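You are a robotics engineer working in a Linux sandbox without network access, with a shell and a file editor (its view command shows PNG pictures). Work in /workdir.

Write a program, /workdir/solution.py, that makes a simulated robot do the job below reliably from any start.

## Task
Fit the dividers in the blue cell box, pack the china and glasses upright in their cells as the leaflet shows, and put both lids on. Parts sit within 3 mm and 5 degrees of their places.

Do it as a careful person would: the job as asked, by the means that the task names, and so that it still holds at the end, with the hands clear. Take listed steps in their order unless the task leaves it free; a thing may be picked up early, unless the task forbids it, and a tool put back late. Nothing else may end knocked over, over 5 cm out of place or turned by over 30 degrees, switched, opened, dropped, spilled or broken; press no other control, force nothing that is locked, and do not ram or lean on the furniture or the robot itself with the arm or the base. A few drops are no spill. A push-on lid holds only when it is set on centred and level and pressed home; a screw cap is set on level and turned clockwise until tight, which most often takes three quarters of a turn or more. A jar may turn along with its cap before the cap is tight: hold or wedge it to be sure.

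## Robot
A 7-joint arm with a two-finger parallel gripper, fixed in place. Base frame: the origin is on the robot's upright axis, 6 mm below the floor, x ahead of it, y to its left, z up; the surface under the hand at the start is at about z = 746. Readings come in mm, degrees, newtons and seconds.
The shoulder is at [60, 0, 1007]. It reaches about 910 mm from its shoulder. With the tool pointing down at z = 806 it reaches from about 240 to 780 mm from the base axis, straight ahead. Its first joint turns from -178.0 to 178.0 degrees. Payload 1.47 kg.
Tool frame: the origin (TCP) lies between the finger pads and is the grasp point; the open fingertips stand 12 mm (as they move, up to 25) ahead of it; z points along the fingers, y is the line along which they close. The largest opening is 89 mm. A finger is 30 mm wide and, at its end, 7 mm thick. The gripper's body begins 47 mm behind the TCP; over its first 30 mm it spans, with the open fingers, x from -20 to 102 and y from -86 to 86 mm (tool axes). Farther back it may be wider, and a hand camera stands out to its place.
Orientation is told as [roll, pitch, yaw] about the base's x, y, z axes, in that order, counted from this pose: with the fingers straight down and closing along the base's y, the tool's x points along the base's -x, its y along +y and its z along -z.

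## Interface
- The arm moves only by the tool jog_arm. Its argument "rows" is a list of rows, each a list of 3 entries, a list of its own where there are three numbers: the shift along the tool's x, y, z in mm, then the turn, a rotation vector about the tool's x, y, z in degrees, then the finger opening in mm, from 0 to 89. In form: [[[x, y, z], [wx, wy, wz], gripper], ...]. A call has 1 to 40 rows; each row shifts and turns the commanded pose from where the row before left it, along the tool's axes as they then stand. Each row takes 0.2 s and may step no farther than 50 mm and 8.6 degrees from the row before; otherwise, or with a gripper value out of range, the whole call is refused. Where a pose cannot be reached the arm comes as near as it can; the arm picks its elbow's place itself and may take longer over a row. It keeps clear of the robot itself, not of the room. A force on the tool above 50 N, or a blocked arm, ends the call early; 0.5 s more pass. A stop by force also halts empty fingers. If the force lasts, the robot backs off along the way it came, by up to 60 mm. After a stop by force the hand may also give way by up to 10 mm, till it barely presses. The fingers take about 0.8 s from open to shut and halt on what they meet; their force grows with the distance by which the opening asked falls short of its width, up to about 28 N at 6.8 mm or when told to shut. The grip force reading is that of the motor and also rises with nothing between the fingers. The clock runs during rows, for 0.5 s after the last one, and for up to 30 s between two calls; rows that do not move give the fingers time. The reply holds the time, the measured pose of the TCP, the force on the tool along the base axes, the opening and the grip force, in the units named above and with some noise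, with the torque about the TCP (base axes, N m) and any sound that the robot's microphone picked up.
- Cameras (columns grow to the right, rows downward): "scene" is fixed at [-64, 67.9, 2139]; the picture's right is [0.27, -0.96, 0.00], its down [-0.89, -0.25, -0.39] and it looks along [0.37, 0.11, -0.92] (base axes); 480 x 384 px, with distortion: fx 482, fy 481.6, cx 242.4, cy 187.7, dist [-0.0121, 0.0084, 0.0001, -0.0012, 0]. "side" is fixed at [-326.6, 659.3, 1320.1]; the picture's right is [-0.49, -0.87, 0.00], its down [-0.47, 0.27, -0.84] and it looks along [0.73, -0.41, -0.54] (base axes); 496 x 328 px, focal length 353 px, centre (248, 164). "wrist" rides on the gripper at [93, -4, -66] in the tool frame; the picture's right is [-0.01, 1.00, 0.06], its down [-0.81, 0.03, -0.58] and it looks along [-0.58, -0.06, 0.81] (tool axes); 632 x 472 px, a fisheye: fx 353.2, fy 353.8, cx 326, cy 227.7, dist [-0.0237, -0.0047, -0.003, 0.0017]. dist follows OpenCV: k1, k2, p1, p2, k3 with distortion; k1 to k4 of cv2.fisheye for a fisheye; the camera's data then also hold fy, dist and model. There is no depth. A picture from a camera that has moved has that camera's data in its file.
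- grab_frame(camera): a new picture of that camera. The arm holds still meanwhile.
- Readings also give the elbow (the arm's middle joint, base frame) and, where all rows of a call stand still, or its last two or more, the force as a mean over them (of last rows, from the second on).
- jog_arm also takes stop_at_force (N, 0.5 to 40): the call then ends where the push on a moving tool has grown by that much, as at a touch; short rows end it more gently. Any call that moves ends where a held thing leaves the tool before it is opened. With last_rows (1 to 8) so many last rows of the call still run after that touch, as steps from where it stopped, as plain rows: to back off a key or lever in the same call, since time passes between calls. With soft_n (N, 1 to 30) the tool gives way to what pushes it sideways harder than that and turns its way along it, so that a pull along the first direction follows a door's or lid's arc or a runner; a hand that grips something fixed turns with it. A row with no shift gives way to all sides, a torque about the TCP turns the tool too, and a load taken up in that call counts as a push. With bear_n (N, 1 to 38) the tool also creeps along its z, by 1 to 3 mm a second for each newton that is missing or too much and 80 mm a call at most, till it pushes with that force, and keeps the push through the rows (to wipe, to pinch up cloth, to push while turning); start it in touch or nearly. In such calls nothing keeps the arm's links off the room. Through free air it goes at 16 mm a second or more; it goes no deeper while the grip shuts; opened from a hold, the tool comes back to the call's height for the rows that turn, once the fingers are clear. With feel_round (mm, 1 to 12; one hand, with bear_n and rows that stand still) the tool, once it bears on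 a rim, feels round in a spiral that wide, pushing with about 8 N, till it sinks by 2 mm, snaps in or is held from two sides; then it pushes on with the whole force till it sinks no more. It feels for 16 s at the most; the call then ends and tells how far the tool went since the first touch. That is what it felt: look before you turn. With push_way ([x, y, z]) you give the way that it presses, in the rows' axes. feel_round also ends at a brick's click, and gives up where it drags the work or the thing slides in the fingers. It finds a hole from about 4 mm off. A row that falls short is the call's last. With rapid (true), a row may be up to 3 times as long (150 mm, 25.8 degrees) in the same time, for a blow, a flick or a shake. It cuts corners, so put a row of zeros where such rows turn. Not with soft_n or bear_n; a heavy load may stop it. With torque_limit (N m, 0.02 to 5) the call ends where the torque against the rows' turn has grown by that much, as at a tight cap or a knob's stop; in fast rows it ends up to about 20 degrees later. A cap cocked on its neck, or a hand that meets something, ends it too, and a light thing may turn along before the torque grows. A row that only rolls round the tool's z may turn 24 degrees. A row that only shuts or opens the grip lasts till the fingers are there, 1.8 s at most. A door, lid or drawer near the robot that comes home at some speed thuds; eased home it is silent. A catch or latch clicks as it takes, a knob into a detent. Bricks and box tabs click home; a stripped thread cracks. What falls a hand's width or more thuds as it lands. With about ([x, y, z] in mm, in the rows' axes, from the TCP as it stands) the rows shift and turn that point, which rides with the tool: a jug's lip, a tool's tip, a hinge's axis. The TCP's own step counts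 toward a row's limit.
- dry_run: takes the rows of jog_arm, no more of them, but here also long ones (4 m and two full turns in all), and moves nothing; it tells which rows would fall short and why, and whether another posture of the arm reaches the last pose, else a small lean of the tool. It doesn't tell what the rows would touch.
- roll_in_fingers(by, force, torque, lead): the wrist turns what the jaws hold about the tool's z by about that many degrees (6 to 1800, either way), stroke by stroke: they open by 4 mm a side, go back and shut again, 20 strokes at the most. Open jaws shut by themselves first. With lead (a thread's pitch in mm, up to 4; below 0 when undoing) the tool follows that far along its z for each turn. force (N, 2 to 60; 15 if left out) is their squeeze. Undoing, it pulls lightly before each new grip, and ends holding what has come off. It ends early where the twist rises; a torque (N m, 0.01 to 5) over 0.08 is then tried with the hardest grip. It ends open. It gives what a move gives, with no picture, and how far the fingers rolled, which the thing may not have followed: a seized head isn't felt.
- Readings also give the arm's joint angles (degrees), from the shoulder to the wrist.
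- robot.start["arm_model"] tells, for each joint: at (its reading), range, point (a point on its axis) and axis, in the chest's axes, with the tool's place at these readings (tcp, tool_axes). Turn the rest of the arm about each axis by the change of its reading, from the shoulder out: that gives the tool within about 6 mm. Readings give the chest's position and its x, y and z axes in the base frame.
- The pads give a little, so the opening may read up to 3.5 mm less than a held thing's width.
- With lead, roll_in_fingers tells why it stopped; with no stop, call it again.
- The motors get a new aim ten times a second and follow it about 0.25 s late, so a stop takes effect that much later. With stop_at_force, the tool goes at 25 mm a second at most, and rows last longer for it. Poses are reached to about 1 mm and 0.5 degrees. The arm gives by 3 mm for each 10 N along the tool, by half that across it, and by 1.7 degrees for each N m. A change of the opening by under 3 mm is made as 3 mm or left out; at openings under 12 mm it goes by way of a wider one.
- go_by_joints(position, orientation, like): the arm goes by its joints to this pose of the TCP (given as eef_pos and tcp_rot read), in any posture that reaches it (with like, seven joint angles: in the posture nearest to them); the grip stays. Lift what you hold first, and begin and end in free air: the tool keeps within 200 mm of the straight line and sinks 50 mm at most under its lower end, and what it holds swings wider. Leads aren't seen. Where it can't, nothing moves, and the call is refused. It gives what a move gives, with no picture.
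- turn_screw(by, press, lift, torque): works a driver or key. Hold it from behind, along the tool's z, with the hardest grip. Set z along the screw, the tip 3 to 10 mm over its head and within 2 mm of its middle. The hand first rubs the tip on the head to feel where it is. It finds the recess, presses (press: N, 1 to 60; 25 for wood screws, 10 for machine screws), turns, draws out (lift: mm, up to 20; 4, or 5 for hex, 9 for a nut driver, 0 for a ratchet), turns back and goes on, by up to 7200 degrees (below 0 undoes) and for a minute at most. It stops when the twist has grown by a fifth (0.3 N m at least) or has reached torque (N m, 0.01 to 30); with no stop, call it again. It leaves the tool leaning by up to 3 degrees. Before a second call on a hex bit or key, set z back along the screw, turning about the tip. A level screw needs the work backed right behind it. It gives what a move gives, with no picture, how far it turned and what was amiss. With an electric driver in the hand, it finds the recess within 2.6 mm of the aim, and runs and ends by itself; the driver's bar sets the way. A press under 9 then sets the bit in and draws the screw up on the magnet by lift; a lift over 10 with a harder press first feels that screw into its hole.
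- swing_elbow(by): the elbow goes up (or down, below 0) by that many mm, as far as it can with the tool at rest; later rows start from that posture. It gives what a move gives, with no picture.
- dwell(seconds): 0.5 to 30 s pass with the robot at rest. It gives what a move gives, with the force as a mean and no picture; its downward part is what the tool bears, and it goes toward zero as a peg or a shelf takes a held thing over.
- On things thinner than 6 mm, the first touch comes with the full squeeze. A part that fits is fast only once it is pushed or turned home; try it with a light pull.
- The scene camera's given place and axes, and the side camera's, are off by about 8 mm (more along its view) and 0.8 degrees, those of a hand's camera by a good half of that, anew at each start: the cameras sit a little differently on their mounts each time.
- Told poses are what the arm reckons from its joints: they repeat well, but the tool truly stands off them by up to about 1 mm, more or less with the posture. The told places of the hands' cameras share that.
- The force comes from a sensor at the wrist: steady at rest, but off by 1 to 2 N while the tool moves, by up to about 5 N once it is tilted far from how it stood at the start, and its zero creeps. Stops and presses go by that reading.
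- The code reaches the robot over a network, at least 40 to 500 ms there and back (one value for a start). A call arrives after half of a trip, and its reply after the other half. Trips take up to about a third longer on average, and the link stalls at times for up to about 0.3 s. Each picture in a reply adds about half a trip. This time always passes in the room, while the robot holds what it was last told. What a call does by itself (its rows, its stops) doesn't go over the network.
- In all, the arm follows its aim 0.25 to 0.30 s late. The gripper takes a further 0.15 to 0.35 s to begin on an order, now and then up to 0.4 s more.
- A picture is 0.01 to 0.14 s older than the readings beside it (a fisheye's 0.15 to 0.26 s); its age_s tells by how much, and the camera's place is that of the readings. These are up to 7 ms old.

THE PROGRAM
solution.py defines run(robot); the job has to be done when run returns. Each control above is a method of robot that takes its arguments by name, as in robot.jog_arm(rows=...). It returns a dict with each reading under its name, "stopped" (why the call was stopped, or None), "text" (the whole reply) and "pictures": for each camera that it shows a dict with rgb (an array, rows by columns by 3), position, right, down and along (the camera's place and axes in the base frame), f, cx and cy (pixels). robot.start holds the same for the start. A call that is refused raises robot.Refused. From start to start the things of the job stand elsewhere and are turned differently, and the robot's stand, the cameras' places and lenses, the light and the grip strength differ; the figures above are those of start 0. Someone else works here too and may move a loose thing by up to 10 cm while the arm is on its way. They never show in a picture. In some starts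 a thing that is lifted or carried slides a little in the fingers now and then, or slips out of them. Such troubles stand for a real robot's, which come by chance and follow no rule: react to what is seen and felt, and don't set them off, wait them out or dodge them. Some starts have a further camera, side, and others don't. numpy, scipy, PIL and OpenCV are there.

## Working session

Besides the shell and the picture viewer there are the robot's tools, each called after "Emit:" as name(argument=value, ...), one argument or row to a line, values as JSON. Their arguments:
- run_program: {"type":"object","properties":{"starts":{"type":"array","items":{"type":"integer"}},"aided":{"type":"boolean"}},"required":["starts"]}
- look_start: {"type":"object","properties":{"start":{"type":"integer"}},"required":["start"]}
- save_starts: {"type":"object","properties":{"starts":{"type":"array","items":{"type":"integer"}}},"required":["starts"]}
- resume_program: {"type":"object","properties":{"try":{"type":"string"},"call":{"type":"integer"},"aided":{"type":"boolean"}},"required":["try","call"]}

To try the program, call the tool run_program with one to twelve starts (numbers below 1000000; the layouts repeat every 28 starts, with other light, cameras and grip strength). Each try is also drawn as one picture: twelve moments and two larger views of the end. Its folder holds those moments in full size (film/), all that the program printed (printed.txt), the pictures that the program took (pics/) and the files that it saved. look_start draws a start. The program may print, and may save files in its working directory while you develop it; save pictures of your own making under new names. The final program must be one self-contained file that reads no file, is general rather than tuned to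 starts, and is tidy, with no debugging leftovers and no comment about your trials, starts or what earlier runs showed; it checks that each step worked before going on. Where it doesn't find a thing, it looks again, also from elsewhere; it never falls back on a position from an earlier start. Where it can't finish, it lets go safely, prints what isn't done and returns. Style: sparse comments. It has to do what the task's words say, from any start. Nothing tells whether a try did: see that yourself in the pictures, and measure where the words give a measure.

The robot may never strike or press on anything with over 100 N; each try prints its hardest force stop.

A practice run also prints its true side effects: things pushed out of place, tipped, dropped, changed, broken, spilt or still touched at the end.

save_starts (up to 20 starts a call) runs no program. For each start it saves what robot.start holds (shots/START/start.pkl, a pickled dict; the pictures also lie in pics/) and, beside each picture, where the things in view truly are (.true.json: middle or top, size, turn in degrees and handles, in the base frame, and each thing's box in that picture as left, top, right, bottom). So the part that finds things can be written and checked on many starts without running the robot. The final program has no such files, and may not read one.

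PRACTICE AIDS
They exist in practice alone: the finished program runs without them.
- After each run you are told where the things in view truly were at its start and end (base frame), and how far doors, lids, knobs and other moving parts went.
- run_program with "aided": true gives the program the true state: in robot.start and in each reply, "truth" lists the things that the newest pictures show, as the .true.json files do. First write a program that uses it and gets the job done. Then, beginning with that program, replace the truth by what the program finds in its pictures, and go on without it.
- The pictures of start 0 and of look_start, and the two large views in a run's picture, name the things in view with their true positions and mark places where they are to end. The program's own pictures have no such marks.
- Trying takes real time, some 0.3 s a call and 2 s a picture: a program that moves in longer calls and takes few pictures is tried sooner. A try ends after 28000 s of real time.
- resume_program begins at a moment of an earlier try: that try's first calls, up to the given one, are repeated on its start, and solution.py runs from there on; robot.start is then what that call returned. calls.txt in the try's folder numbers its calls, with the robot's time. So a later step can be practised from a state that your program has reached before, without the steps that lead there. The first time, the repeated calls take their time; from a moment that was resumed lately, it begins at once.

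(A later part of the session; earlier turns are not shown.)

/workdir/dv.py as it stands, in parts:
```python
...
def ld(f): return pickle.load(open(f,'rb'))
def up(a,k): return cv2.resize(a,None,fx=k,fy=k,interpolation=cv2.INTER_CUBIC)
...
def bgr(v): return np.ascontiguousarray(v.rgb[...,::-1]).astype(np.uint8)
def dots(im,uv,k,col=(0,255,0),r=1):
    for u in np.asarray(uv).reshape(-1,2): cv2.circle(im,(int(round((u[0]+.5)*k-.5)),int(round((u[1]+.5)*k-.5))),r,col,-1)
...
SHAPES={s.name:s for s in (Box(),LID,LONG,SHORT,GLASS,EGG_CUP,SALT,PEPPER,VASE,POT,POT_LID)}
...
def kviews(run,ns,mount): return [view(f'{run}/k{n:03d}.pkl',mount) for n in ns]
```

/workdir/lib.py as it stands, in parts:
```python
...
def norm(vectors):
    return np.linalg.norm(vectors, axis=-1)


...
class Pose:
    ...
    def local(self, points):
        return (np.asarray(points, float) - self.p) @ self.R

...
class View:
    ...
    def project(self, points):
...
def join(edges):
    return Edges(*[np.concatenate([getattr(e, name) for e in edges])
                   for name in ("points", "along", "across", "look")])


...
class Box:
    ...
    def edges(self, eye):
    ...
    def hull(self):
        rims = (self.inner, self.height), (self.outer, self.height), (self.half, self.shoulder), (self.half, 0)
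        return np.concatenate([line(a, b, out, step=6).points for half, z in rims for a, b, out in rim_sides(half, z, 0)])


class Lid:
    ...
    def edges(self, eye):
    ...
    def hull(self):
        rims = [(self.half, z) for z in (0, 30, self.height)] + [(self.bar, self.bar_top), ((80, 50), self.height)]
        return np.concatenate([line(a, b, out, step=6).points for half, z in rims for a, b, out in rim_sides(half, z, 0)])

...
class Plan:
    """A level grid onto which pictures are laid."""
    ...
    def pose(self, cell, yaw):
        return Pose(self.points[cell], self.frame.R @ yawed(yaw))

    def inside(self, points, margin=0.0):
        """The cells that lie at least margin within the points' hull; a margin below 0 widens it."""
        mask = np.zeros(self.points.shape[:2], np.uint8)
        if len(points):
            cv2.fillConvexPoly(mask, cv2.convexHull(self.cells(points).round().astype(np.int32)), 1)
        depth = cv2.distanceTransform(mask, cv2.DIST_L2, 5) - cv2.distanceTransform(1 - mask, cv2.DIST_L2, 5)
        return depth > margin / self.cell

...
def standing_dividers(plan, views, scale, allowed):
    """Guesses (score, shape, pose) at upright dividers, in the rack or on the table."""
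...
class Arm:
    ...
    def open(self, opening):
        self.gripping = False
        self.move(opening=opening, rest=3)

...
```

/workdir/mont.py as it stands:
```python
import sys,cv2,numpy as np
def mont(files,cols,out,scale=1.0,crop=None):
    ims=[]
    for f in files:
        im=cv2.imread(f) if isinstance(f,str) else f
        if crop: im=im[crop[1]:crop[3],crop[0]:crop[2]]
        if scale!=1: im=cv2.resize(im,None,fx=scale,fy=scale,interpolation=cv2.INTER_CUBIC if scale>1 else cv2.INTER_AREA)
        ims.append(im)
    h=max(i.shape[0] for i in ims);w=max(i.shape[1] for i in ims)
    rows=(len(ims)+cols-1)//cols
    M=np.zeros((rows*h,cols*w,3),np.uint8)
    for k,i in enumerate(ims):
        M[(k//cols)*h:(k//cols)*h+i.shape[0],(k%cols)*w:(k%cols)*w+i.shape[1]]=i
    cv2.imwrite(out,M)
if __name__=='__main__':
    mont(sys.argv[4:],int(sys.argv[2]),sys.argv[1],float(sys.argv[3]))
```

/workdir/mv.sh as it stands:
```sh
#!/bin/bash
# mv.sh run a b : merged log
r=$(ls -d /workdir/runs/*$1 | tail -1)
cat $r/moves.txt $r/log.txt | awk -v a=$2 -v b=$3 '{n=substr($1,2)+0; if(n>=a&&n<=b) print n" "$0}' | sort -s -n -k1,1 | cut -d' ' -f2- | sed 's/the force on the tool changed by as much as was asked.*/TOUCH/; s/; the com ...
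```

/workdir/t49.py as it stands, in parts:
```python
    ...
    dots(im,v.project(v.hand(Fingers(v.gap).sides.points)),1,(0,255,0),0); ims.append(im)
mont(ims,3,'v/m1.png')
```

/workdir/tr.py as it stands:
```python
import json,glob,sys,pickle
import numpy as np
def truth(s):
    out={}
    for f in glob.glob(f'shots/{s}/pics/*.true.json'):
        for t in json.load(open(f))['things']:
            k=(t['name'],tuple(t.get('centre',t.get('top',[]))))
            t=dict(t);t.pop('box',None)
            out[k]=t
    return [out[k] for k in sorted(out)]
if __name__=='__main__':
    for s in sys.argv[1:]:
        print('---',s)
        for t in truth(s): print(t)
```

```bash
cd /workdir && ./mv.sh 022_start105 362 369 260; echo; ./mv.sh 022_start105 386 391 260; echo; ./mv.sh 022_start105 509 514 260; echo; ./mv.sh 022_start106 350 357 260; echo;  ./mv.sh 022_start106 428 434 260
```

```text
#362 sight egg cup [360.4 618.6 746.5] [0.4 -0.4 0.4] 0.01 0.82 0.99
#363 t=621.8 [360,618.8,821.5] [-0.1,0.1,-115.8] F=[-0.8,1.4,-0.3] T=[-0.22,-0.12,-0.01] gap=58.0 gf=0.1 q=[53,55,20,60,-18,67,8.0]  
#364 t=624.0 [360.8,618.2,820.9] [-0.2,-0.2,-115.8] F=[-0.9,1.2,-0.4] T=[-0.17,-0.12,-0.01] gap=43.6 gf=27.4 q=[53,56,20,60,-18,68,8.0]  
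#365 closed 43.60 44.63 [0.6 0.2 74.4] [0.0 0.0 74.7] [-0.9 1.2 -0.4]
#366 t=626.9 [360.4,618.7,878.5] [-0.2,-0.1,-115.8] F=[-0.9,1.1,-0.4] T=[-0.17,-0.13,-0.02] gap=31.2 gf=1.5 q=[54,53,21,55,-17,75,7.0] row 12: the held thing left the tool
#367 t=629.0 [360.4,618.7,878.5] [-0.2,-0.1,-115.8] F=[-0.8,1.2,-0.6] T=[-0.17,-0.11,-0.01] gap=0.0 gf=22.7 q=[54,53,21,55,-17,75,7.0]  
#367 GONE egg cup [360.4 618.7 878.5]
#368 t=629.9 [359.9,618.4,885.8] [-0.2,-0.1,-115.7] F=[-0.7,1.3,-0.4] T=[-0.18,-0.1,0.01] gap=0.0 gf=22.7 q=[54,53,21,54,-17,76,7.0]  
#369 t=634.5 [383.7,571.4,975.4] [0.1,-0.1,143.4] F=[-0.8,1.2,-0.3] T=[-0.15,-0.11,-0.01] gap=88.8 gf=0.1 q=[58,41,4,58,-3,82,98.0]  

#386 t=657.9 [134,488.6,821.3] [-0.1,0.1,-98.8] F=[-0.7,1.3,-0.5] T=[-0.18,-0.1,0.0] gap=58.0 gf=0.0 q=[53,19,29,122,-13,42,10.0]  
#387 t=660.1 [134.1,489.1,821.6] [0.2,-0.2,-98.8] F=[-0.6,1.2,-0.2] T=[-0.13,-0.11,0.0] gap=42.4 gf=27.1 q=[53,19,29,121,-14,43,10.0]  
#388 closed 42.40 44.63 [-0.9 -0.1 75.1] [0.0 0.0 74.7] [-0.6 1.2 -0.2]
#389 t=663.1 [134.2,489.6,877.1] [0.2,-0.1,-98.7] F=[-0.8,1.1,-0.4] T=[-0.15,-0.11,-0.01] gap=31.2 gf=0.3 q=[51,13,32,119,-9,51,7.0] row 12: the held thing left the tool
#390 t=665.2 [134.2,489.7,876.9] [0.2,-0.1,-98.7] F=[-0.7,1.2,-0.4] T=[-0.16,-0.11,-0.01] gap=0.0 gf=22.9 q=[51,13,32,119,-9,51,7.0]  
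#390 GONE egg cup [134.2 489.7 876.9]
#391 t=666.1 [134,489.6,886.3] [0.2,-0.1,-98.8] F=[-0.6,1.1,-0.2] T=[-0.15,-0.1,-0.01] gap=0.0 gf=22.8 q=[51,12,32,118,-8,52,6.0]  
#391 straighten [51.1 11.9 31.7 118.3 -8.1 51.9 6.1]

#509 t=877.8 [146.1,516.3,820.7] [0.4,0,-99.3] F=[-0.7,1.4,-0.1] T=[-0.2,-0.09,0.0] gap=57.6 gf=0.0 q=[74,21,7,115,-4,44,3.0]  
#510 t=879.7 [146.6,516.1,820.8] [0.1,-0.1,-99.4] F=[-0.6,1.4,-0.2] T=[-0.17,-0.09,0.01] gap=41.2 gf=28.3 q=[74,21,7,115,-4,44,2.0]  
#511 closed 41.20 44.63 [-0.0 0.0 74.2] [0.0 0.0 74.7] [-0.6 1.4 -0.2]
#512 t=882.2 [146.6,516.4,868.2] [0.1,-0.1,-99.4] F=[-0.7,1.2,-0.4] T=[-0.18,-0.1,0.0] gap=0.0 gf=18.9 q=[73,17,8,113,-3,51,2.0] row 10: the held thing left the tool
#513 t=884.3 [146.7,516.4,868.3] [0.1,-0.1,-99.4] F=[-0.6,1.3,-0.5] T=[-0.19,-0.09,-0.01] gap=0.0 gf=20.0 q=[73,17,8,113,-3,51,2.0]  
#513 GONE egg cup [146.7 516.4 868.3]
#514 t=885.3 [146.5,516.3,885.5] [0,-0.1,-99.4] F=[-0.9,1.5,-0.4] T=[-0.2,-0.14,0.0] gap=0.0 gf=19.6 q=[73,15,8,112,-3,53,2.0]  

#350 box [0.3 0.5 0.1] -0.02 0.87 0.73
#350 placed egg cup [0.3 0.2 -0.2] [0.2 0.3 0.2] [0.0 0.0 0.0] 0.98
#350 grip egg cup 0.00 [436.0 64.0 818.6 180.0 0.0 0.0 0.0]
#351 t=714.3 [251.6,392.4,881.4] [-0.1,-0.1,-116.1] F=[-0.1,0.2,0.4] T=[-0.01,-0.02,-0.02] gap=88.4 gf=0.1 q=[47,0,17,132,0,48,0.0]  
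#352 t=715.3 [251.8,392.2,881.3] [-0.1,-0.1,-116.2] F=[-0.2,0,0.2] T=[0.01,-0.05,-0.02] gap=88.4 gf=0.1 q=[47,0,17,132,0,48,0.0]  
#353 sight egg cup [251.6 391.6 746.2] [0.3 -0.1 0.1] 0.00 0.83 1.00
#354 t=717.7 [251.8,392.2,881.4] [-0.1,-0.1,-116.2] F=[-0,0,0.2] T=[-0.01,-0.02,-0.01] gap=55.4 gf=0.0 q=[47,0,17,132,0,48,0.0]  
#355 t=721.2 [251.8,391.9,819.0] [0.2,0.1,-116.0] F=[-0.1,0.2,0.2] T=[-0.02,-0.03,-0.01] gap=55.4 gf=0.1 q=[47,8,17,135,-4,37,3.0]  
#356 sight egg cup [249.3 389.9 746.2] [-2.3 -1.7 -0.0] -0.00 0.08 1.00
#356 GONE egg cup [251.8 391.9 819.0]
#357 t=723.5 [251.8,392.1,881.0] [0.2,0.1,-116.0] F=[0,0.6,0.6] T=[-0.06,-0.01,0.0] gap=55.4 gf=0.0 q=[46,0,18,132,-0,48,0.0]  

#428 sight egg cup [431.8 630.4 746.2] [0.0 -0.2 0.1] 0.00 0.83 0.99
#429 t=861.0 [431.3,629.2,818.7] [-0.3,7.8,-120.6] F=[0,0.2,0.2] T=[0,-0.01,-0.02] gap=55.1 gf=0.0 q=[63,58,-7,55,7,59,-3.0]  
#430 t=863.1 [431.3,629.2,818.8] [-0.3,7.8,-120.6] F=[-0.2,0.2,0.2] T=[-0.02,-0.05,-0.02] gap=40.3 gf=27.6 q=[63,58,-7,55,7,59,-3.0]  
#431 closed 40.30 42.53 [-8.5 0.4 72.0] [-8.9 -0.0 71.9] [-0.1 0.2 0.2]
#432 t=865.9 [431.6,629.7,855.7] [-0.3,7.9,-120.6] F=[0,0,0.5] T=[0.02,0,-0.02] gap=18.8 gf=1.8 q=[63,56,-7,53,7,64,-3.0] row 8: the held thing left the tool
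#433 t=868.2 [431.6,629.8,855.8] [-0.3,7.9,-120.6] F=[-0,0.1,0.3] T=[0.02,0.01,-0.02] gap=0.0 gf=21.3 q=[63,56,-7,52,7,64,-3.0]  
#433 GONE egg cup [431.6 629.8 855.8]
#434 t=869.6 [431.6,629.6,882.9] [-0.3,7.9,-120.7] F=[-0.4,0.3,0.3] T=[-0.02,-0.07,-0.02] gap=0.0 gf=21.1 q=[62,56,-7,50,6,67,-2.0]  
```

```bash
cd /workdir && for r in runs/0{17,18,19,20,21,22}_*; do n=$(grep -c "left the tool" $r/moves.txt); if [ "$n" != 0 ]; then echo $r $n $(grep GONE $r/log.txt | awk '{print $1,$3,$4}' | tr '\n' ';'); fi; done; ls -d runs/0{17,18,19,20,21,22}_* | wc -l
```

```text
runs/020_start69 2 #69 long divider;#148 short divider;#535 pepper shaker;
runs/020_start84 1 #457 salt shaker;
runs/020_start88 1 #446 salt shaker;
runs/021_start91 1 #68 long divider;#304 glass [635.7;
runs/021_start93 1 #657 box lid;
runs/021_start99 1 #497 pepper shaker;
runs/022_start105 3 #287 glass [345.6;#367 egg cup;#390 egg cup;#513 egg cup;
runs/022_start106 1 #356 egg cup;#433 egg cup;
45
```

```bash
cd /workdir && ls runs/022_start105/film && python3 -c "
from PIL import Image
print(Image.open('runs/022_start105/film.png').size)" && awk 'length>120 && $0 !~ /note\(/ {print FILENAME": "FNR": "length}' parts/*.py; python3 -m pyflakes --version; cat st.py | head -40
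```

```text
00_0s.png
01_37s.png
02_93s.png
03_136s.png
04_228s.png
05_329s.png
06_505s.png
07_696s.png
08_864s.png
09_1020s.png
10_1261s.png
11_1462s.png
(1280, 1000)
parts/20_shapes.py: 49: 122
parts/20_shapes.py: 79: 122
parts/60_job.py: 98: 122
parts/70_pack.py: 197: 124
from dv import *
import re,collections
def vecs(l): return [np.array(x.split(),float) for x in re.findall(r'\[([-\d. ]+)\]',l)]
for run in sorted(glob.glob('runs/'+sys.argv[1]+'*')):
    D=collections.defaultdict(list); first=False
    for l in open(run+'/log.txt'):
        w=l.split()
        if w[1]=='grip': first=True
        if w[1]=='closed': c=vecs(l)[0]-vecs(l)[1]
        if w[1]=='placed' and first:
            first=False; D[w[2]+('l' if w[3]=='lid' else '')].append(np.r_[vecs(l)[1][:2],c[0]])
    print(run[-2:],' | '.join(k[:2]+' '+' '.join('%.1f,%.1f(%.1f)'%tuple(x) for x in v) for k,v in D.items() if k not in('long','short','boxl','potl','glass')))
python3.13: No module named pyflakes
```

View /workdir/runs/022_start105/film.png

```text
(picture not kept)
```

```bash
cd /workdir && for r in runs/0*; do [ -f $r/moves.txt ] && grep -H "left the tool" $r/moves.txt | sed 's/F=.*gap/gap/; s/q=.*\] row/row/' | cut -c6-150; done
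```

```text
012_start30/moves.txt:#174 t=276.5 [342.9, 494.1, 909.2] [0.0, 0.1, -120.0] gap=16.3 gf=2.3 q=[53.0, 22.0, 8.0, 98.0, -4.0, 60.0, 3.0] stopped in
012_start30/moves.txt:#441 t=672.0 [200.3, 474.6, 890.9] [-0.1, -0.1, -106.6] gap=29.2 gf=1.2 q=[64.0, 10.0, 10.0, 118.0, -2.0, 52.0, 2.0] stoppe
012_start32/moves.txt:#108 t=168.8 [672.9, 81.3, 865.4] [0.2, 0.0, 148.4] gap=0.0 gf=22.5 q=[10.0, 34.0, -4.0, 86.0, 2.0, 60.0, 38.0] stopped in 
012_start33/moves.txt:#221 t=307.7 [70.4, 634.3, 913.9] [0.1, 0.0, -90.8] gap=0.0 gf=20.1 q=[89.0, 35.0, 1.0, 77.0, -0.0, 68.0, 0.0] stopped in r
012_start33/moves.txt:#462 t=621.5 [759.5, 313.3, 899.5] [0.1, 31.9, -99.9] gap=0.0 gf=22.9 q=[14.0, 59.0, 6.0, 47.0, 27.0, 62.0, -74.0] stopped 
016_start36/moves.txt:#241 t=448.0 [529.7, 439.5, 841.8] [-0.2, 0.1, 87.3] gap=0.0 gf=20.6 q=[30.0, 42.0, 18.0, 79.0, -14.0, 61.0, 144.0] stopped
016_start42/moves.txt:#488 t=852.3 [161.7, 521.4, 834.2] [0.3, 0.2, -100.7] gap=0.0 gf=22.4 q=[44.0, 26.0, 38.0, 112.0, -21.0, 49.0, 14.0] stoppe
020_start69/moves.txt:#68 t=120.1 [613.6, 66.4, 836.0] [-0.1, 0.1, 132.9] gap=0.0 gf=20.0 q=[-6.0, 26.0, 15.0, 106.0, -8.0, 49.0, 60.0] stopped i
020_start69/moves.txt:#534 t=952.5 [30.5, 669.3, 872.8] [0.1, 0.2, -87.2] gap=0.0 gf=20.5 q=[71.0, 52.0, 38.0, 65.0, -30.0, 73.0, 14.0] stopped i
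020_start84/moves.txt:#456 t=923.2 [65.6, 522.1, 842.3] [0.0, 0.1, -90.5] gap=0.0 gf=20.7 q=[53.0, 24.0, 40.0, 114.0, -20.0, 49.0, 14.0] stopped 
020_start88/moves.txt:#445 t=864.2 [268.8, 668.4, 853.7] [0.2, -0.1, -107.4] gap=0.0 gf=22.7 q=[66.0, 58.0, 16.0, 49.0, -14.0, 74.0, 5.0] stopped
021_start91/moves.txt:#67 t=143.8 [651.8, -90.4, 842.2] [0.0, 0.0, 129.8] gap=0.0 gf=19.4 q=[-13.0, 32.0, 6.0, 94.0, -4.0, 54.0, 44.0] stopped in
021_start93/moves.txt:#656 t=1170.8 [726.2, -325.3, 896.0] [0.5, 24.1, 96.0] gap=0.0 gf=22.6 q=[-16.0, 55.0, -8.0, 51.0, -17.0, 64.0, 70.0] stopp
021_start99/moves.txt:#496 t=908.5 [98.8, 667.3, 844.9] [0.0, 0.2, -93.5] gap=0.0 gf=22.3 q=[67.0, 51.0, 32.0, 68.0, -27.0, 68.0, 13.0] stopped i
022_start105/moves.txt:#366 t=626.9 [360.4, 618.7, 878.5] [-0.2, -0.1, -115.8] gap=31.2 gf=1.5 q=[54.0, 53.0, 21.0, 55.0, -17.0, 75.0, 7.0] stopp
022_start105/moves.txt:#389 t=663.1 [134.2, 489.6, 877.1] [0.2, -0.1, -98.7] gap=31.2 gf=0.3 q=[51.0, 13.0, 32.0, 119.0, -9.0, 51.0, 7.0] stopped
022_start105/moves.txt:#512 t=882.2 [146.6, 516.4, 868.2] [0.1, -0.1, -99.4] gap=0.0 gf=18.9 q=[73.0, 17.0, 8.0, 113.0, -3.0, 51.0, 2.0] stopped 
022_start106/moves.txt:#432 t=865.9 [431.6, 629.7, 855.7] [-0.3, 7.9, -120.6] gap=18.8 gf=1.8 q=[63.0, 56.0, -7.0, 53.0, 7.0, 64.0, -3.0] stopped
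```

```bash
cd /workdir && ./mv.sh 020_start69 66 92 170 | grep -v "t=" ; echo; ./mv.sh 021_start91 64 90 170 | grep -v "t="
```

```text
#67 closed 4.20 4.04 [0.4 0.0 49.0] [0.0 0.0 49.2] [-0.2 -0.0 0.0]
#69 GONE long divider [613.5 66.4 835.8]
#79 found long divider [613.9 65.8 749.8] 133.03 0.00 0.67
#79 grip long divider 0.00 [557.7 6.8 799.0 126.2 0.0 0.0 0.0]
#82 sight long divider [613.7 66.1 749.8] [-0.2 0.3 0.0] 0.02 0.89 1.00
#85 sight long divider [613.4 66.4 749.9] [-0.3 0.3 0.0] 0.19 0.72 0.55
#87 closed 4.20 4.04 [-0.1 0.0 49.5] [0.0 0.0 49.2] [-0.0 0.4 0.1]
#92 box [0.1 -0.4 0.5] 0.02 0.89 0.81

#66 closed 4.00 4.13 [0.4 0.0 50.4] [0.0 0.0 50.2] [-0.3 -0.2 -0.1]
#68 GONE long divider [651.9 -90.4 842.1]
#78 found long divider [653.5 -91.7 754.2] 129.91 0.00 0.78
#78 grip long divider 21.50 [600.7 -8.8 804.4 138.7 0.0 0.0 0.0]
#81 sight long divider [653.4 -91.4 754.2] [-0.1 0.2 -0.0] 0.00 0.91 1.00
#84 sight long divider [652.9 -91.1 754.1] [-0.5 0.4 -0.0] -0.18 0.71 0.68
#86 closed 4.00 4.13 [0.1 0.0 50.0] [0.0 0.0 50.2] [-0.1 -0.1 0.1]
```

```bash
cd /workdir && ./mv.sh 012_start32 100 130 170 | grep -v "t=" ; echo; ./mv.sh 016_start36 232 262 170 | grep -v "t="; echo; ./mv.sh 012_start33 215 240 170 | grep -v "t=";  ./mv.sh 012_start33 455 480 170 | grep -v "t="; echo;  ./mv.sh 012_start30 168 190 170 | grep -v "t="; ./mv.sh 012_start30 435 460 170 | grep -v "t="
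```

```text
#102 sight short divider [673.0 81.3 735.3] [0.3 0.7 0.0] -0.40 0.70 1.00
#105 sight short divider [672.9 81.2 735.3] [-0.0 0.2 0.0] -0.22 0.51 0.73
#107 sight short divider [672.9 81.2 735.3] [-0.0 0.0 0.0] 0.04 0.33 0.32
#107 GONE short divider
#117 divider short divider [626.4 1.6 728.6] 154.41 0.33
#117 divider short divider [637.5 44.8 734.4] 148.75 0.30
#117 divider short divider [665.0 86.1 734.9] 148.47 0.28
#117 divider short divider [635.2 31.5 730.5] 148.64 0.06
#117 divider short divider [680.7 55.2 733.6] 148.49 0.04
#117 divider short divider [697.8 85.3 728.6] 148.43 0.04
#117 divider short divider [649.3 7.3 728.1] 151.54 0.04
#117 divider short divider [703.8 96.4 727.0] 148.50 0.03
#117 divider short divider [667.2 134.9 735.2] 148.44 0.02
#117 grip short divider 0.00 [566.4 0.2 779.9 154.3 0.0 0.0 0.0]
#120 sight short divider [626.3 1.2 728.6] [-0.1 0.3 0.0] -0.07 0.73 1.00
#123 sight short divider [626.1 1.2 728.6] [0.2 0.2 0.0] -0.24 0.60 0.70
#125 sight short divider [625.8 0.6 728.6] [0.1 0.7 0.0] 0.50 0.53 0.32
#125 closed 4.00 4.24 [-0.3 0.3 50.6] [0.3 -0.2 -0.2] [0.3 0.1 0.4]
#125 hold [-0.0 0.4 0.0] [0.0 -0.0 -0.4] 0.57 0.32 4.00 [0.3 0.1 0.4]
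#127 hold [-0.2 0.4 0.1] [0.0 0.0 -0.4] 0.59 0.32 3.60 [0.5 0.0 -0.3]
#130 hold [-0.1 0.0 -0.0] [-0.0 -0.0 -0.4] 0.60 0.32 3.60 [0.4 0.0 0.1]
#130 box [-0.6 0.1 -0.1] -0.06 0.39 0.86

#233 sight short divider [529.4 439.3 747.6] [-3.8 0.0 -0.0] 0.10 0.88 0.70
#236 sight short divider [529.5 439.3 747.6] [0.1 -0.0 0.0] -0.05 0.89 0.57
#240 closed 3.50 3.97 [0.3 -0.2 48.5] [0.0 0.0 48.5] [-0.8 1.2 -0.7]
#242 GONE short divider [529.8 439.4 841.7]
#246 straighten [26.9 50.2 30.8 45.1 -23.4 89.2 42.5]
#254 found short divider [470.8 322.9 753.3] 87.35 0.00 0.60
#254 grip short divider 26.38 [490.3 33.6 801.8 53.8 0.0 0.0 0.0]
#254 straighten [10.1 30.0 46.5 84.1 -22.1 75.1 -104.3]
#259 sight short divider [470.2 325.9 753.3] [-0.6 3.0 -0.0] 0.01 0.62 0.96
#262 sight short divider [469.7 323.0 753.3] [-0.5 -3.0 0.0] 0.50 0.15 0.30
#262 GONE short divider [467.7 274.1 801.6]

#215 sight glass [70.1 635.4 732.5] [0.3 0.6 1.0] 0.00 0.68 1.00
#218 sight glass [70.4 636.5 733.3] [-1.1 0.3 0.8] 0.00 0.63 1.00
#220 sight glass [70.3 636.6 733.5] [-0.1 -0.1 0.2] 0.00 0.59 0.68
#220 closed 33.70 35.30 [1.4 0.5 79.8] [0.0 0.0 0.1] [0.0 -0.1 -0.0]
#220 hold [1.6 -0.0 -0.6] [0.1 -0.6 0.0] 0.62 0.68 33.70 [0.0 -0.1 -0.0]
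#222 hold [2.6 2.4 -1.2] [1.8 0.1 0.0] 0.25 0.67 0.00 [0.2 -0.3 -0.3]
#222 SLIPPED row 6: the held thing left the tool
#222 GONE glass
#231 missing ['glass']
#231 grip glass 0.00 [515.3 84.1 812.1 180.0 0.0 0.0 -0.0]
#235 sight glass [113.4 512.8 732.3] [-0.1 0.6 0.8] 0.00 0.64 1.00
#238 sight glass [113.2 513.4 733.0] [-0.6 -0.2 0.7] 0.00 0.65 1.00
#240 sight glass [113.5 513.7 733.4] [-0.3 0.2 0.4] 0.00 0.59 0.71
#240 closed 35.30 35.30 [0.4 0.2 79.2] [0.0 0.0 -0.0] [0.3 0.1 0.1]
#240 hold [1.4 -0.4 -0.5] [-0.3 -0.6 -0.0] 0.62 0.71 35.30 [0.3 0.1 0.1]
#456 sight box lid [759.7 319.5 731.5] [1.3 -1.7 0.0] 0.16 0.52 0.63
#459 sight box lid [759.7 320.0 731.5] [-0.4 -0.1 0.0] 0.07 0.46 0.68
#461 sight box lid [760.2 320.0 731.5] [-0.0 0.5 0.0] -0.02 0.40 0.59
#461 closed 15.20 16.04 [-42.5 0.3 80.2] [-0.1 -32.1 0.2] [0.7 -0.5 -1.0]
#461 hold [1.6 0.0 2.9] [0.0 0.1 -0.0] 0.85 0.57 15.20 [0.7 -0.5 -1.0]
#463 hold [-0.2 1.2 -0.1] [-0.0 -0.3 -1.2] 0.07 0.60 0.00 [0.7 -0.4 -1.1]
#463 SLIPPED row 5: the held thing left the tool
#463 GONE box lid
#474 lid [760.2 320.2 731.5] -98.30 0.43
#474 grip box lid 32.00 [766.4 24.2 822.7 237.5 0.0 32.0 -0.0]
#477 sight box lid [760.4 322.2 731.5] [-2.0 -0.1 0.0] 0.01 0.52 0.64
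#480 sight box lid [760.4 322.2 731.5] [-0.0 -0.0 0.0] 0.02 0.45 0.68

#168 sight glass [343.6 493.9 735.0] [0.4 -0.7 0.5] 0.00 0.60 1.00
#171 sight glass [344.4 495.6 736.7] [-1.9 -0.1 1.7] 0.00 0.68 0.97
#173 sight glass [345.0 493.5 736.3] [1.5 1.6 -0.4] 0.00 0.60 0.70
#173 closed 36.40 36.63 [0.1 0.8 81.8] [0.0 0.0 -0.1] [0.4 -0.5 -0.2]
#173 hold [-0.1 0.1 0.5] [0.9 -0.7 -0.0] 0.66 0.70 36.40 [0.4 -0.5 -0.2]
#175 hold [2.4 0.4 -0.7] [0.6 -2.0 0.0] 0.20 0.44 16.30 [0.4 -0.5 -0.4]
#179 hold [-1.7 1.2 2.7] [2.0 0.5 -0.0] 0.21 0.68 0.00 [0.4 -0.7 -0.2]
#179 SLIPPED None
#179 GONE glass
#189 found glass [344.0 495.5 734.5] 0.74
#189 missing ['pot lid']
#189 grip glass 0.00 [569.7 87.5 817.1 180.0 0.0 0.0 -0.0]
#435 sight pot [200.3 475.2 734.3] [-0.2 -0.4 -0.1] 0.00 0.81 1.00
#438 sight pot [199.6 473.9 734.2] [1.4 -0.3 -0.1] 0.00 0.70 1.00
#440 sight pot [199.6 473.3 733.9] [0.6 0.1 -0.3] 0.00 0.72 0.74
#440 closed 42.20 41.62 [-1.2 -0.3 72.6] [-0.2 0.3 -0.1] [0.3 -0.8 -0.2]
#440 hold [0.1 0.1 0.1] [-0.4 -0.4 -0.0] 0.74 0.74 42.20 [0.3 -0.8 -0.2]
#442 hold [-0.1 -0.1 -0.0] [-0.8 0.1 0.0] 0.19 0.52 29.20 [0.5 -0.9 -0.2]
#446 hold [-3.9 -1.1 5.3] [-1.5 -1.1 -0.0] 0.24 0.72 0.00 [0.6 -0.7 -0.5]
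#446 SLIPPED None
#446 GONE pot
#455 found pot lid [534.7 148.5 734.5] 0.69
#455 missing ['pot']
#455 NOT FOUND pot
#455 grip pot lid 0.00 [497.5 17.4 773.7 180.0 0.0 0.0 -0.0]
#459 sight pot lid [533.5 148.2 733.9] [1.2 -0.1 -0.5] 0.00 0.80 1.00
```

```bash
cd /workdir && ls runs/012_start32/k1[01]* runs/016_start36/k2[45]* runs/012_start33/k22* runs/012_start30/k4[45]* | tr '\n' ' '; cat dv.py
```

```text
runs/012_start30/k440.pkl runs/012_start30/k442.pkl runs/012_start30/k446.pkl runs/012_start30/k449.pkl runs/012_start30/k452.pkl runs/012_start30/k455.pkl runs/012_start30/k459.pkl runs/012_start32/k102.pkl runs/012_start32/k105.pkl runs/012_start32/k107.pkl runs/012_start32/k111.pkl runs/012_start32/k114.pkl runs/012_start32/k117.pkl runs/012_start33/k220.pkl runs/012_start33/k222.pkl runs/012_start33/k225.pkl runs/012_start33/k228.pkl runs/016_start36/k240.pkl runs/016_start36/k246.pkl runs/016_start36/k251.pkl runs/016_start36/k254.pkl runs/016_start36/k259.pkl import sys,pickle,glob,json,time; sys.path.insert(0,'/workdir')
from lib import *
from mont import mont
np.set_printoptions(precision=2,suppress=True,linewidth=200)
def ld(f): return pickle.load(open(f,'rb'))
def up(a,k): return cv2.resize(a,None,fx=k,fy=k,interpolation=cv2.INTER_CUBIC)
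def rot_of(rpy): return Rotation.from_euler('xyz',rpy,degrees=True).as_matrix()@HAND_DOWN
def view(f,mount=None,gap=89):
    p=ld(f); v=View(p,mount,Pose(np.array(p['eef']),rot_of(p['rot'])),p.get('gap',gap)); v.name=f.split('/')[-1]; return v
def bgr(v): return np.ascontiguousarray(v.rgb[...,::-1]).astype(np.uint8)
def dots(im,uv,k,col=(0,255,0),r=1):
    for u in np.asarray(uv).reshape(-1,2): cv2.circle(im,(int(round((u[0]+.5)*k-.5)),int(round((u[1]+.5)*k-.5))),r,col,-1)
def ortho(v,pose,xr,yr,res):
    X,Y=np.meshgrid(np.arange(xr[0],xr[1],res),np.arange(yr[1],yr[0],-res))
    uv=v.project(pose(np.stack([X,Y,0*X],-1))).astype(np.float32)
    return cv2.remap(bgr(v),uv,None,cv2.INTER_CUBIC)
def grid(im,xr,yr,res,st=10):
    o=im.copy()
    for x in range(int(np.ceil(xr[0]/st))*st,int(xr[1]),st):
        c=int(round((x-xr[0])/res)); cv2.line(o,(c,0),(c,im.shape[0]),(255,255,0),1)
    for y in range(int(np.ceil(yr[0]/st))*st,int(yr[1]),st):
        c=int(round((yr[1]-y)/res)); cv2.line(o,(0,c),(im.shape[1],c),(255,255,0),1)
    o=cv2.addWeighted(o,.35,im,.65,0)
    for x in range(int(np.ceil(xr[0]/st))*st,int(xr[1]),st): cv2.putText(o,str(x),(int((x-xr[0])/res)+1,12),0,.4,(0,0,255),1)
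    for y in range(int(np.ceil(yr[0]/st))*st,int(yr[1]),st): cv2.putText(o,str(y),(1,int((yr[1]-y)/res)-2),0,.4,(0,0,255),1)
    return o
def rays(v,uv):
    n=(np.asarray(uv,float)-v.centre)/v.focal; r=norm(n)+1e-12; t=r.copy(); k=v.dist
    for _ in range(8):
        t2=t*t; t=r/(1+t2*(k[0]+t2*(k[1]+t2*(k[2]+t2*k[3]))))
    return np.concatenate([n*(np.sin(t)/r)[...,None],np.cos(t)[...,None]],-1)@v.pose.R.T
import os
from tr import truth
SH=np.array([60.,0,1007])
def load(s,run=None):
    r=run or sorted(glob.glob(f'runs/*_start{s}/c1.pkl'))[-1][:-7]
    V=[view(f) for f in sorted(glob.glob(r+'/s[0-9].pkl'))]; C=[view(f) for f in sorted(glob.glob(r+'/[cf][0-9].pkl'))]
    if not os.path.exists(r+'/cal.pkl'):
        p,R,sc=ld(r+'/box.pkl')
        f=fit(C+sorted(V,key=lambda v:apart(v.pose.p,p))[:3],Box(),Pose(p,R),sc,[10,10,10,0,0,3],(10,7,5,3,2,2,2),0.05,np.zeros(6))
        pickle.dump((f.pose.p,f.pose.R,f.scale,f.mount,f.quality),open(r+'/cal.pkl','wb'))
    p,R,sc,m,q=ld(r+'/cal.pkl')
    for v in V+C: v.remount(m); v.mask_gripper()
    B=Pose(p,R)
    if B.local(SH)[1]>0: B=Pose(B.p,B.R@yawed(180))
    return V,C,Fit(B,sc,m,q,1)
class Plot:
    def __init__(s,xr,yr,w=600,h=600,st=0.5):
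        s.xr,s.yr,s.w,s.h=xr,yr,w,h; s.im=np.full((h,w,3),255,np.uint8)
        for x in np.arange(np.ceil(xr[0]/st)*st,xr[1],st): cv2.line(s.im,s.xy(x,yr[0]),s.xy(x,yr[1]),(220,)*3); cv2.putText(s.im,f'{x:g}',(s.xy(x,0)[0],h-3),0,.4,(0,0,0))
        for y in np.arange(np.ceil(yr[0]/st)*st,yr[1],st): cv2.line(s.im,s.xy(xr[0],y),s.xy(xr[1],y),(220,)*3); cv2.putText(s.im,f'{y:g}',(0,s.xy(0,y)[1]),0,.4,(0,0,0))
    def xy(s,x,y): return int((x-s.xr[0])/(s.xr[1]-s.xr[0])*s.w),int((s.yr[1]-y)/(s.yr[1]-s.yr[0])*s.h)
    def plot(s,x,y,m='.',color=(200,0,200)):
        if m=='.': cv2.circle(s.im,s.xy(x,y),2,color,-1)
        else: cv2.drawMarker(s.im,s.xy(x,y),color,cv2.MARKER_TILTED_CROSS if m=='x' else cv2.MARKER_SQUARE,7)
SHAPES={s.name:s for s in (Box(),LID,LONG,SHORT,GLASS,EGG_CUP,SALT,PEPPER,VASE,POT,POT_LID)}
def kview(run,n):
    n=min(ks(run),key=lambda k:abs(k-int(n)))
    f=f'{run}/k{int(n):03d}.pkl'; p=ld(f); v=view(f,p['mount']); v.state=p['state']; return v
def overlay(v,k=1):
    im=up(bgr(v),k); st=v.state
    for name,p,R,packed,held in st['things']:
        P=v.hand@Pose(*st['grip']) if held else Pose(p,R)
        if norm(P.p-v.pose.p)>520: continue
        e=SHAPES[name].edges(P.local(v.pose.p)/st['scale'])
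        dots(im,v.project(P(e.points*st['scale'])),k,(0,0,255) if held else (0,255,0),0 if k<1.5 else 1)
    if st['leaflet'] is not None: dots(im,v.project(st['leaflet']),k,(255,0,255),0)
    cv2.putText(im,v.name[1:-4],(5,im.shape[0]-8),0,.7,(0,255,255),2)
    return im
import lib
lib.note=print
class FakeRobot:
    def __init__(s,run): s.start=ld(run+'/start.pkl')
def bench(run,n):
    b=(lib.Packer if hasattr(lib,'Packer') else Bench)(FakeRobot(run)); v=kview(run,n); st=v.state
    b.scale,b.level,b.white,b.corners,b.leaflet=[st[k] for k in ('scale','level','white','corners','leaflet')]
    for name,p,R,packed,held in st['things']:
        b.things.append(Thing(SHAPES[name],Pose(p,R),Pose(p,R) if packed else None))
        if held: b.held=b.things[-1]
    b.hold=st['grip'] and Pose(*st['grip'])
    if 'todo' in st: b.todo=STEPS[len(STEPS)-st['todo']:]; b.rack=st['rack']; b.fixtures=st['fixtures']
    b.box=b.things[0]; b.arm.mount=ld(f'{run}/{v.name}')['mount']; b.arm.pose=b.arm.aim=v.hand; b.arm.gap=v.gap
    first,last=table_span(View(b.robot.start['pictures']['scene']),SH); b.azimuth=(first+last)/2
    return b
def ks(run): return sorted(int(f.split('/k')[-1][:-4]) for f in glob.glob(run+'/k*.pkl'))
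def kviews(run,ns,mount): return [view(f'{run}/k{n:03d}.pkl',mount) for n in ns]
```

```bash
cd /workdir && cat > raw.py <<'E'
from dv import *
ims=[]
for a in sys.argv[2:]:
    r,n=a.split(':'); run=sorted(glob.glob('runs/*'+r))[-1]
    im=np.ascontiguousarray(ld(f'{run}/k{int(n):03d}.pkl')['rgb'][...,::-1]); cv2.putText(im,a,(5,14),0,.5,(0,255,255),1); ims.append(im)
mont(ims,int(sys.argv[1]),'v/m1.png')
E
python3 raw.py 2 012_start32:114 016_start36:251 012_start33:228 012_start30:452
```

```text
(no output)
```

View /workdir/v/m1.png

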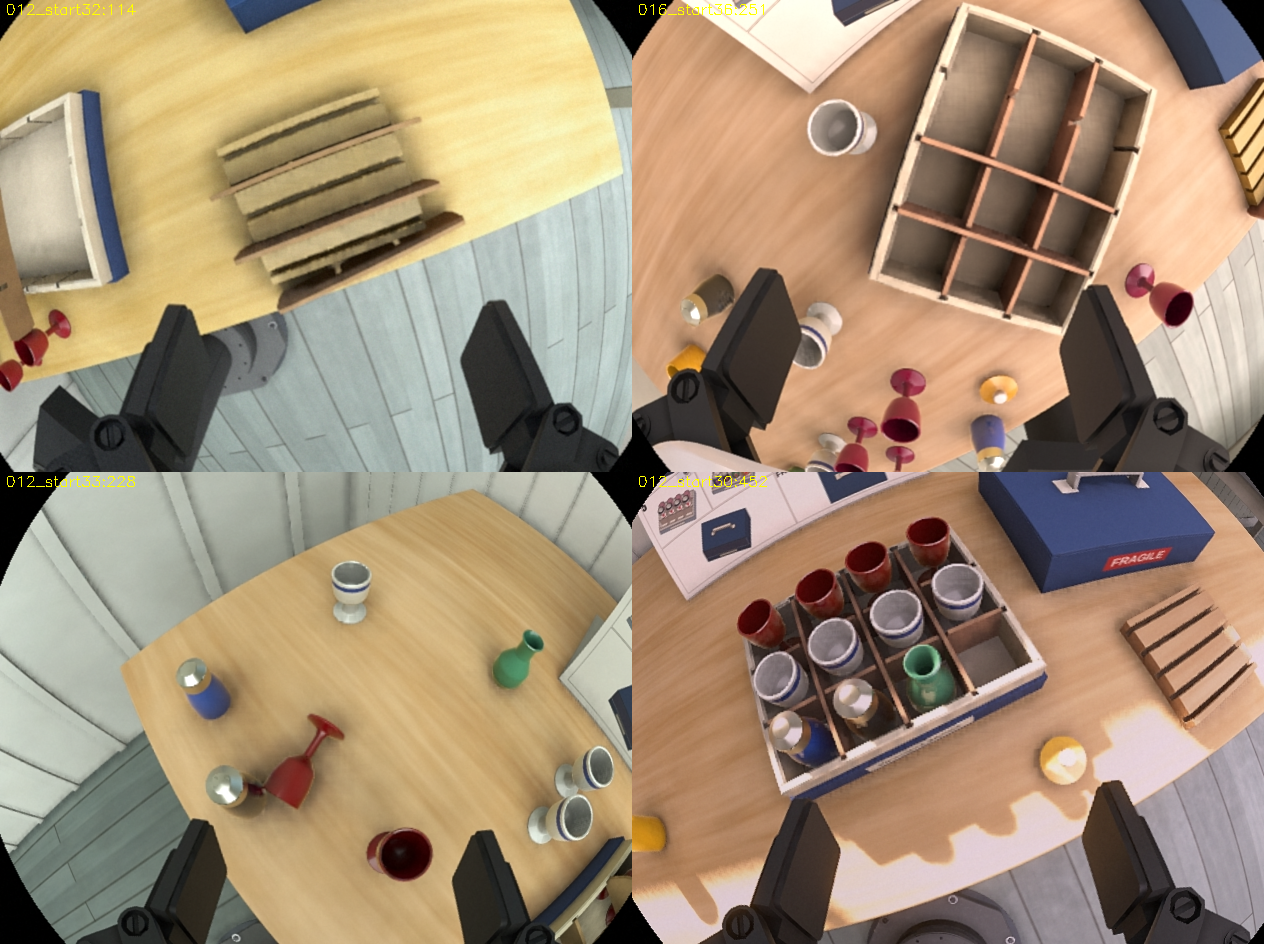

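```bash
cd /workdir && cat > t60.py <<'E'
from dv import *
run='runs/012_start32'
p=ld(run+'/k117.pkl'); st=p['state']; print(st.keys(), st['scale'], st['level'], p['mount'])
V=kviews(run,[111,114,117],p['mount'])
plan=Plan([660,70,st['level']],240,1)
allowed=np.ones(plan.points.shape[:2],bool)
for t in st['things']:
    if t[0] in('box','box lid'): allowed&=~plan.inside(Pose(t[1],t[2])(SHAPES[t[0]].hull()*st['scale']),-5)
G=sorted(standing_dividers(plan,V,st['scale'],allowed),key=lambda g:-g[0])
for s,sh,P in G[:10]: print(round(s,2),sh.name,P.p,round(P.yaw,1),round(P.tilt,1))
ims=[]
for v in V:
    im=up(bgr(v),2)
    for s,sh,P in G[:5]:
        if s>0.35: dots(im,v.project(P(sh.edges(P.local(v.pose.p)/st['scale']).points*st['scale'])),2,(0,255,0) if s>.5 else (0,0,255),0)
    c=(v.project([650,50,st['level']+30])*2).astype(int); c=np.clip(c,[300,300],[im.shape[1]-300,im.shape[0]-300])
    ims.append(im[c[1]-300:c[1]+300,c[0]-300:c[0]+300])
mont(ims,3,'v/m1.png')
E
python3 t60.py
```

```text
dict_keys(['scale', 'level', 'white', 'things', 'grip', 'corners', 'leaflet']) 1.0608738033276304 728.6605712618583 [-0.74  1.23  2.12  0.08  0.25 -0.32]
0.41 short divider [626.47   1.55 728.61] 154.4 0.0
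0.39 short divider [637.56  44.73 734.37] 148.7 0.0
0.36 short divider [665.02  86.11 734.95] 148.5 0.0
0.26 long divider [600.66  13.9  728.63] 154.4 0.0
0.24 short divider [514.98 -62.48 728.68] 58.1 0.0
0.23 short divider [516.05 -63.66 735.04] 58.1 0.0
0.23 short divider [646.95  41.97 728.01] 148.7 0.0
0.22 long divider [671.2   24.28 734.38] 148.7 0.0
0.22 short divider [665.59  85.85 727.25] 148.5 0.0
0.22 long divider [699.1   65.24 734.97] 148.5 0.0
```

View /workdir/v/m1.png

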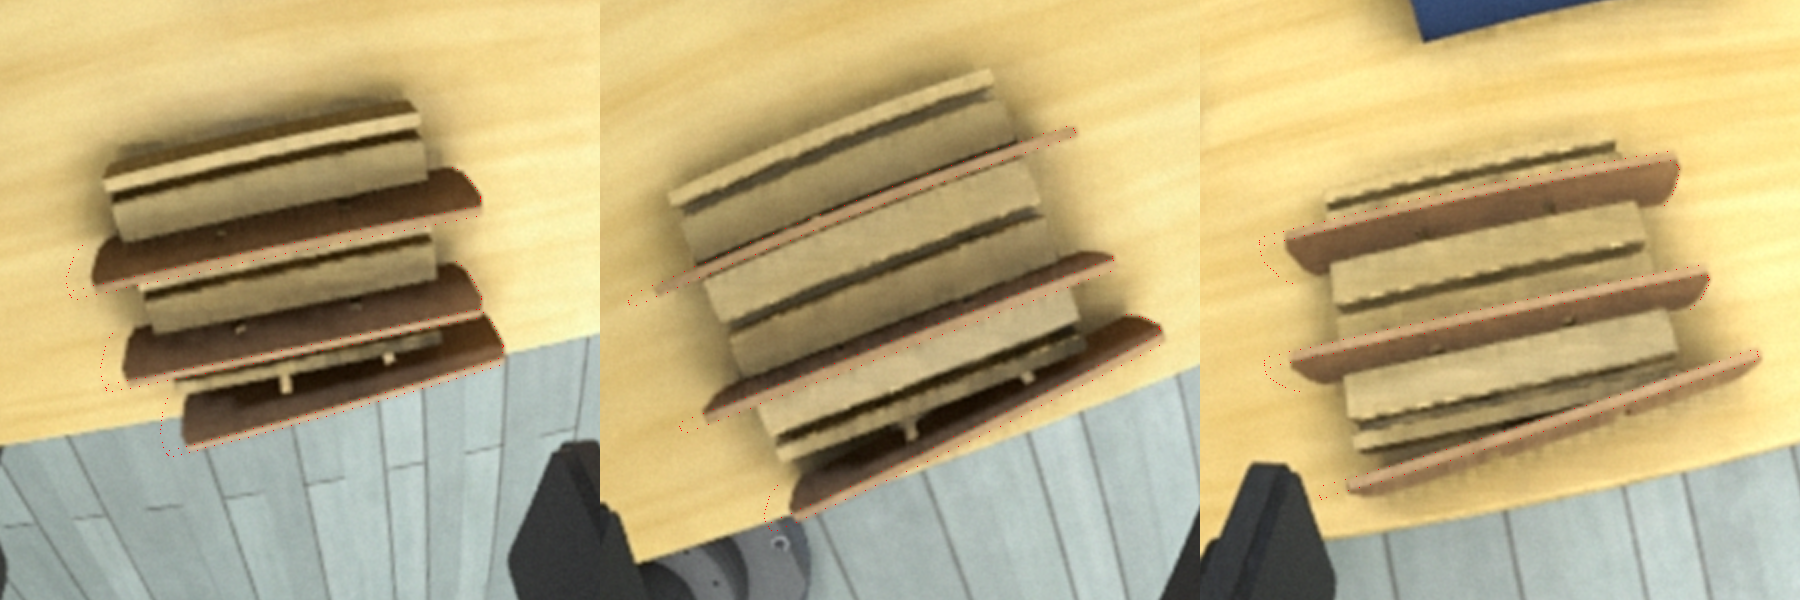

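```bash
cd /workdir && cat > t61.py <<'E'
import re,glob,sys,collections,numpy as np
np.set_printoptions(precision=1,suppress=True,linewidth=200)
def vecs(l): return [np.array(x.split(),float) for x in re.findall(r'\[([-\d. ]+)\]',l)]
D=collections.defaultdict(list)
for b in sys.argv[1:]:
  for run in sorted(glob.glob('runs/'+b+'*')):
    for l in open(run+'/log.txt'):
        w=l.split()
        if w[1]=='grip': name=' '.join(x for x in w[2:4] if x.isalpha())
        if w[1]=='lowered': D[name,'low',w[2]].append(vecs(l)[0][2])
        if w[1]=='placed':
            n=' '.join(x for x in w[2:4] if x.isalpha()); v=vecs(l)
            D[n,'z',''].append(v[0][2]); D[n,'xy',''].append(np.hypot(*v[0][:2]))
            if n=='box lid': D[n,'ang',''].append(np.linalg.norm(v[2]))
for k in sorted(D):
    if 'lid' in k[0] or 'div' in k[0]: print(k,len(D[k]),np.percentile(D[k],[0,5,50,95,100]))
E
python3 t61.py 020 021 022
```

```text
('box lid', 'ang', '') 27 [0.1 0.1 0.2 0.5 0.5]
('box lid', 'low', '16.00') 27 [0.  0.2 0.8 1.4 2.2]
('box lid', 'low', '3') 9 [-3.  -2.1 -0.1  0.3  0.5]
('box lid', 'low', '6') 26 [0.4 0.7 1.1 1.7 3.1]
('box lid', 'xy', '') 27 [0.2 0.4 0.8 2.  2.7]
('box lid', 'z', '') 27 [-0.3 -0.2  0.6  1.1  1.3]
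('long divider', 'low', '16.00') 55 [-1.1 -0.7  0.2  5.9  6.6]
('long divider', 'low', '6') 56 [-1.1 -0.6  0.2  6.5 38.7]
('long divider', 'xy', '') 55 [0.1 0.2 0.6 1.7 2. ]
('long divider', 'z', '') 55 [-0.7 -0.2  0.3  1.2  1.6]
('pot lid', 'low', '3') 28 [-0.3 -0.3  0.1  0.8  0.9]
('pot lid', 'low', '8') 26 [-0.8 -0.6  0.2  0.8  1. ]
('pot lid', 'xy', '') 28 [0.  0.1 0.7 2.  2.1]
('pot lid', 'z', '') 28 [1.6 1.8 3.  4.4 4.9]
('short divider', 'low', '16.00') 81 [-1.2 -0.9  0.1  3.   9.4]
('short divider', 'low', '6') 82 [-1.  -0.7  0.1  3.2 36.9]
('short divider', 'xy', '') 81 [0.2 0.8 1.8 3.6 3.9]
('short divider', 'z', '') 81 [-0.9 -0.4  0.3  1.1  1.6]
```

```bash
cd /workdir && grep -c "REGRASP box lid" runs/02[012]*/log.txt | grep -v ":0"; grep -H "WARN\|SLID" runs/02[012]*/log.txt | cut -c6-130
```

```text
runs/020_start67/log.txt:1
runs/020_start82/log.txt:1
runs/020_start86/log.txt:1
runs/020_start87/log.txt:1
runs/020_start88/log.txt:1
runs/021_start90/log.txt:1
runs/021_start96/log.txt:1
runs/022_start107/log.txt:1
runs/022_start109/log.txt:1
020_start66/log.txt:#283 SLID glass [1.4 0.8 6.7] [-0.7 1.0 0.0] 0.47
020_start66/log.txt:#287 SLID glass [-1.1 2.7 -0.4] [-2.0 1.1 -0.0] 0.72
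020_start66/log.txt:#466 WARN correct salt shaker [2.4 0.1 0.0]
020_start66/log.txt:#506 WARN correct pepper shaker [1.4 1.8 0.0]
020_start67/log.txt:#481 WARN correct salt shaker [1.2 -1.4 0.0]
020_start67/log.txt:#651 SLID box lid [-0.3 -5.1 -0.9] [2.8 -0.1 2.2] 0.96
020_start69/log.txt:#597 WARN correct pepper shaker [-0.3 2.1 0.0]
020_start82/log.txt:#470 WARN correct salt shaker [2.2 0.5 0.0]
020_start82/log.txt:#635 WARN correct pot lid [1.3 -1.5 0.0]
020_start84/log.txt:#499 WARN correct salt shaker [0.3 2.1 0.0]
020_start84/log.txt:#542 WARN correct pepper shaker [1.2 -1.4 0.0]
020_start85/log.txt:#112 WARN high long divider 38.66
020_start85/log.txt:#129 WARN correct long divider [-0.2 -0.1 1.6]
020_start85/log.txt:#512 WARN correct salt shaker [-2.1 4.8 0.0]
020_start86/log.txt:#469 WARN correct salt shaker [2.2 -0.7 0.0]
020_start86/log.txt:#513 WARN correct pepper shaker [2.0 -0.1 0.0]
020_start87/log.txt:#140 WARN high short divider 36.94
020_start87/log.txt:#425 SLID egg cup [0.3 0.3 7.7] [-0.3 0.2 0.0] 0.90
020_start87/log.txt:#659 SLID box lid [0.1 -5.3 1.0] [3.3 -0.2 2.3] 0.98
020_start87/log.txt:#685 SLID box lid [-0.2 -0.6 5.0] [0.3 -0.1 -0.0] 0.98
020_start88/log.txt:#486 WARN correct salt shaker [5.3 -1.0 0.0]
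020_start88/log.txt:#663 SLID box lid [-1.6 16.8 3.1] [-9.2 0.2 -7.3] 0.97
021_start100/log.txt:#110 WARN high long divider 35.87
021_start98/log.txt:#477 SLID salt shaker [-0.2 0.1 4.8] [-0.1 -0.7 -0.0] 0.85
022_start105/log.txt:#271 WARN correct glass [1.6 1.1 0.0]
022_start105/log.txt:#608 SLID egg cup [-7.0 -0.5 -1.5] [1.6 -4.5 0.1] 0.72
022_start107/log.txt:#518 SLID vase [0.1 -5.8 -0.7] [5.0 0.9 -0.0] 0.72
022_start107/log.txt:#658 SLID box lid [-0.6 6.7 0.9] [-3.5 0.1 -3.1] 0.97
022_start108/log.txt:#615 WARN correct pot lid [1.7 -1.1 0.0]
022_start108/log.txt:#664 WARN correct box lid [0.7 0.0 0.9]
022_start109/log.txt:#632 SLID box lid [-0.2 -5.0 0.7] [3.1 0.0 2.2] 0.97
```

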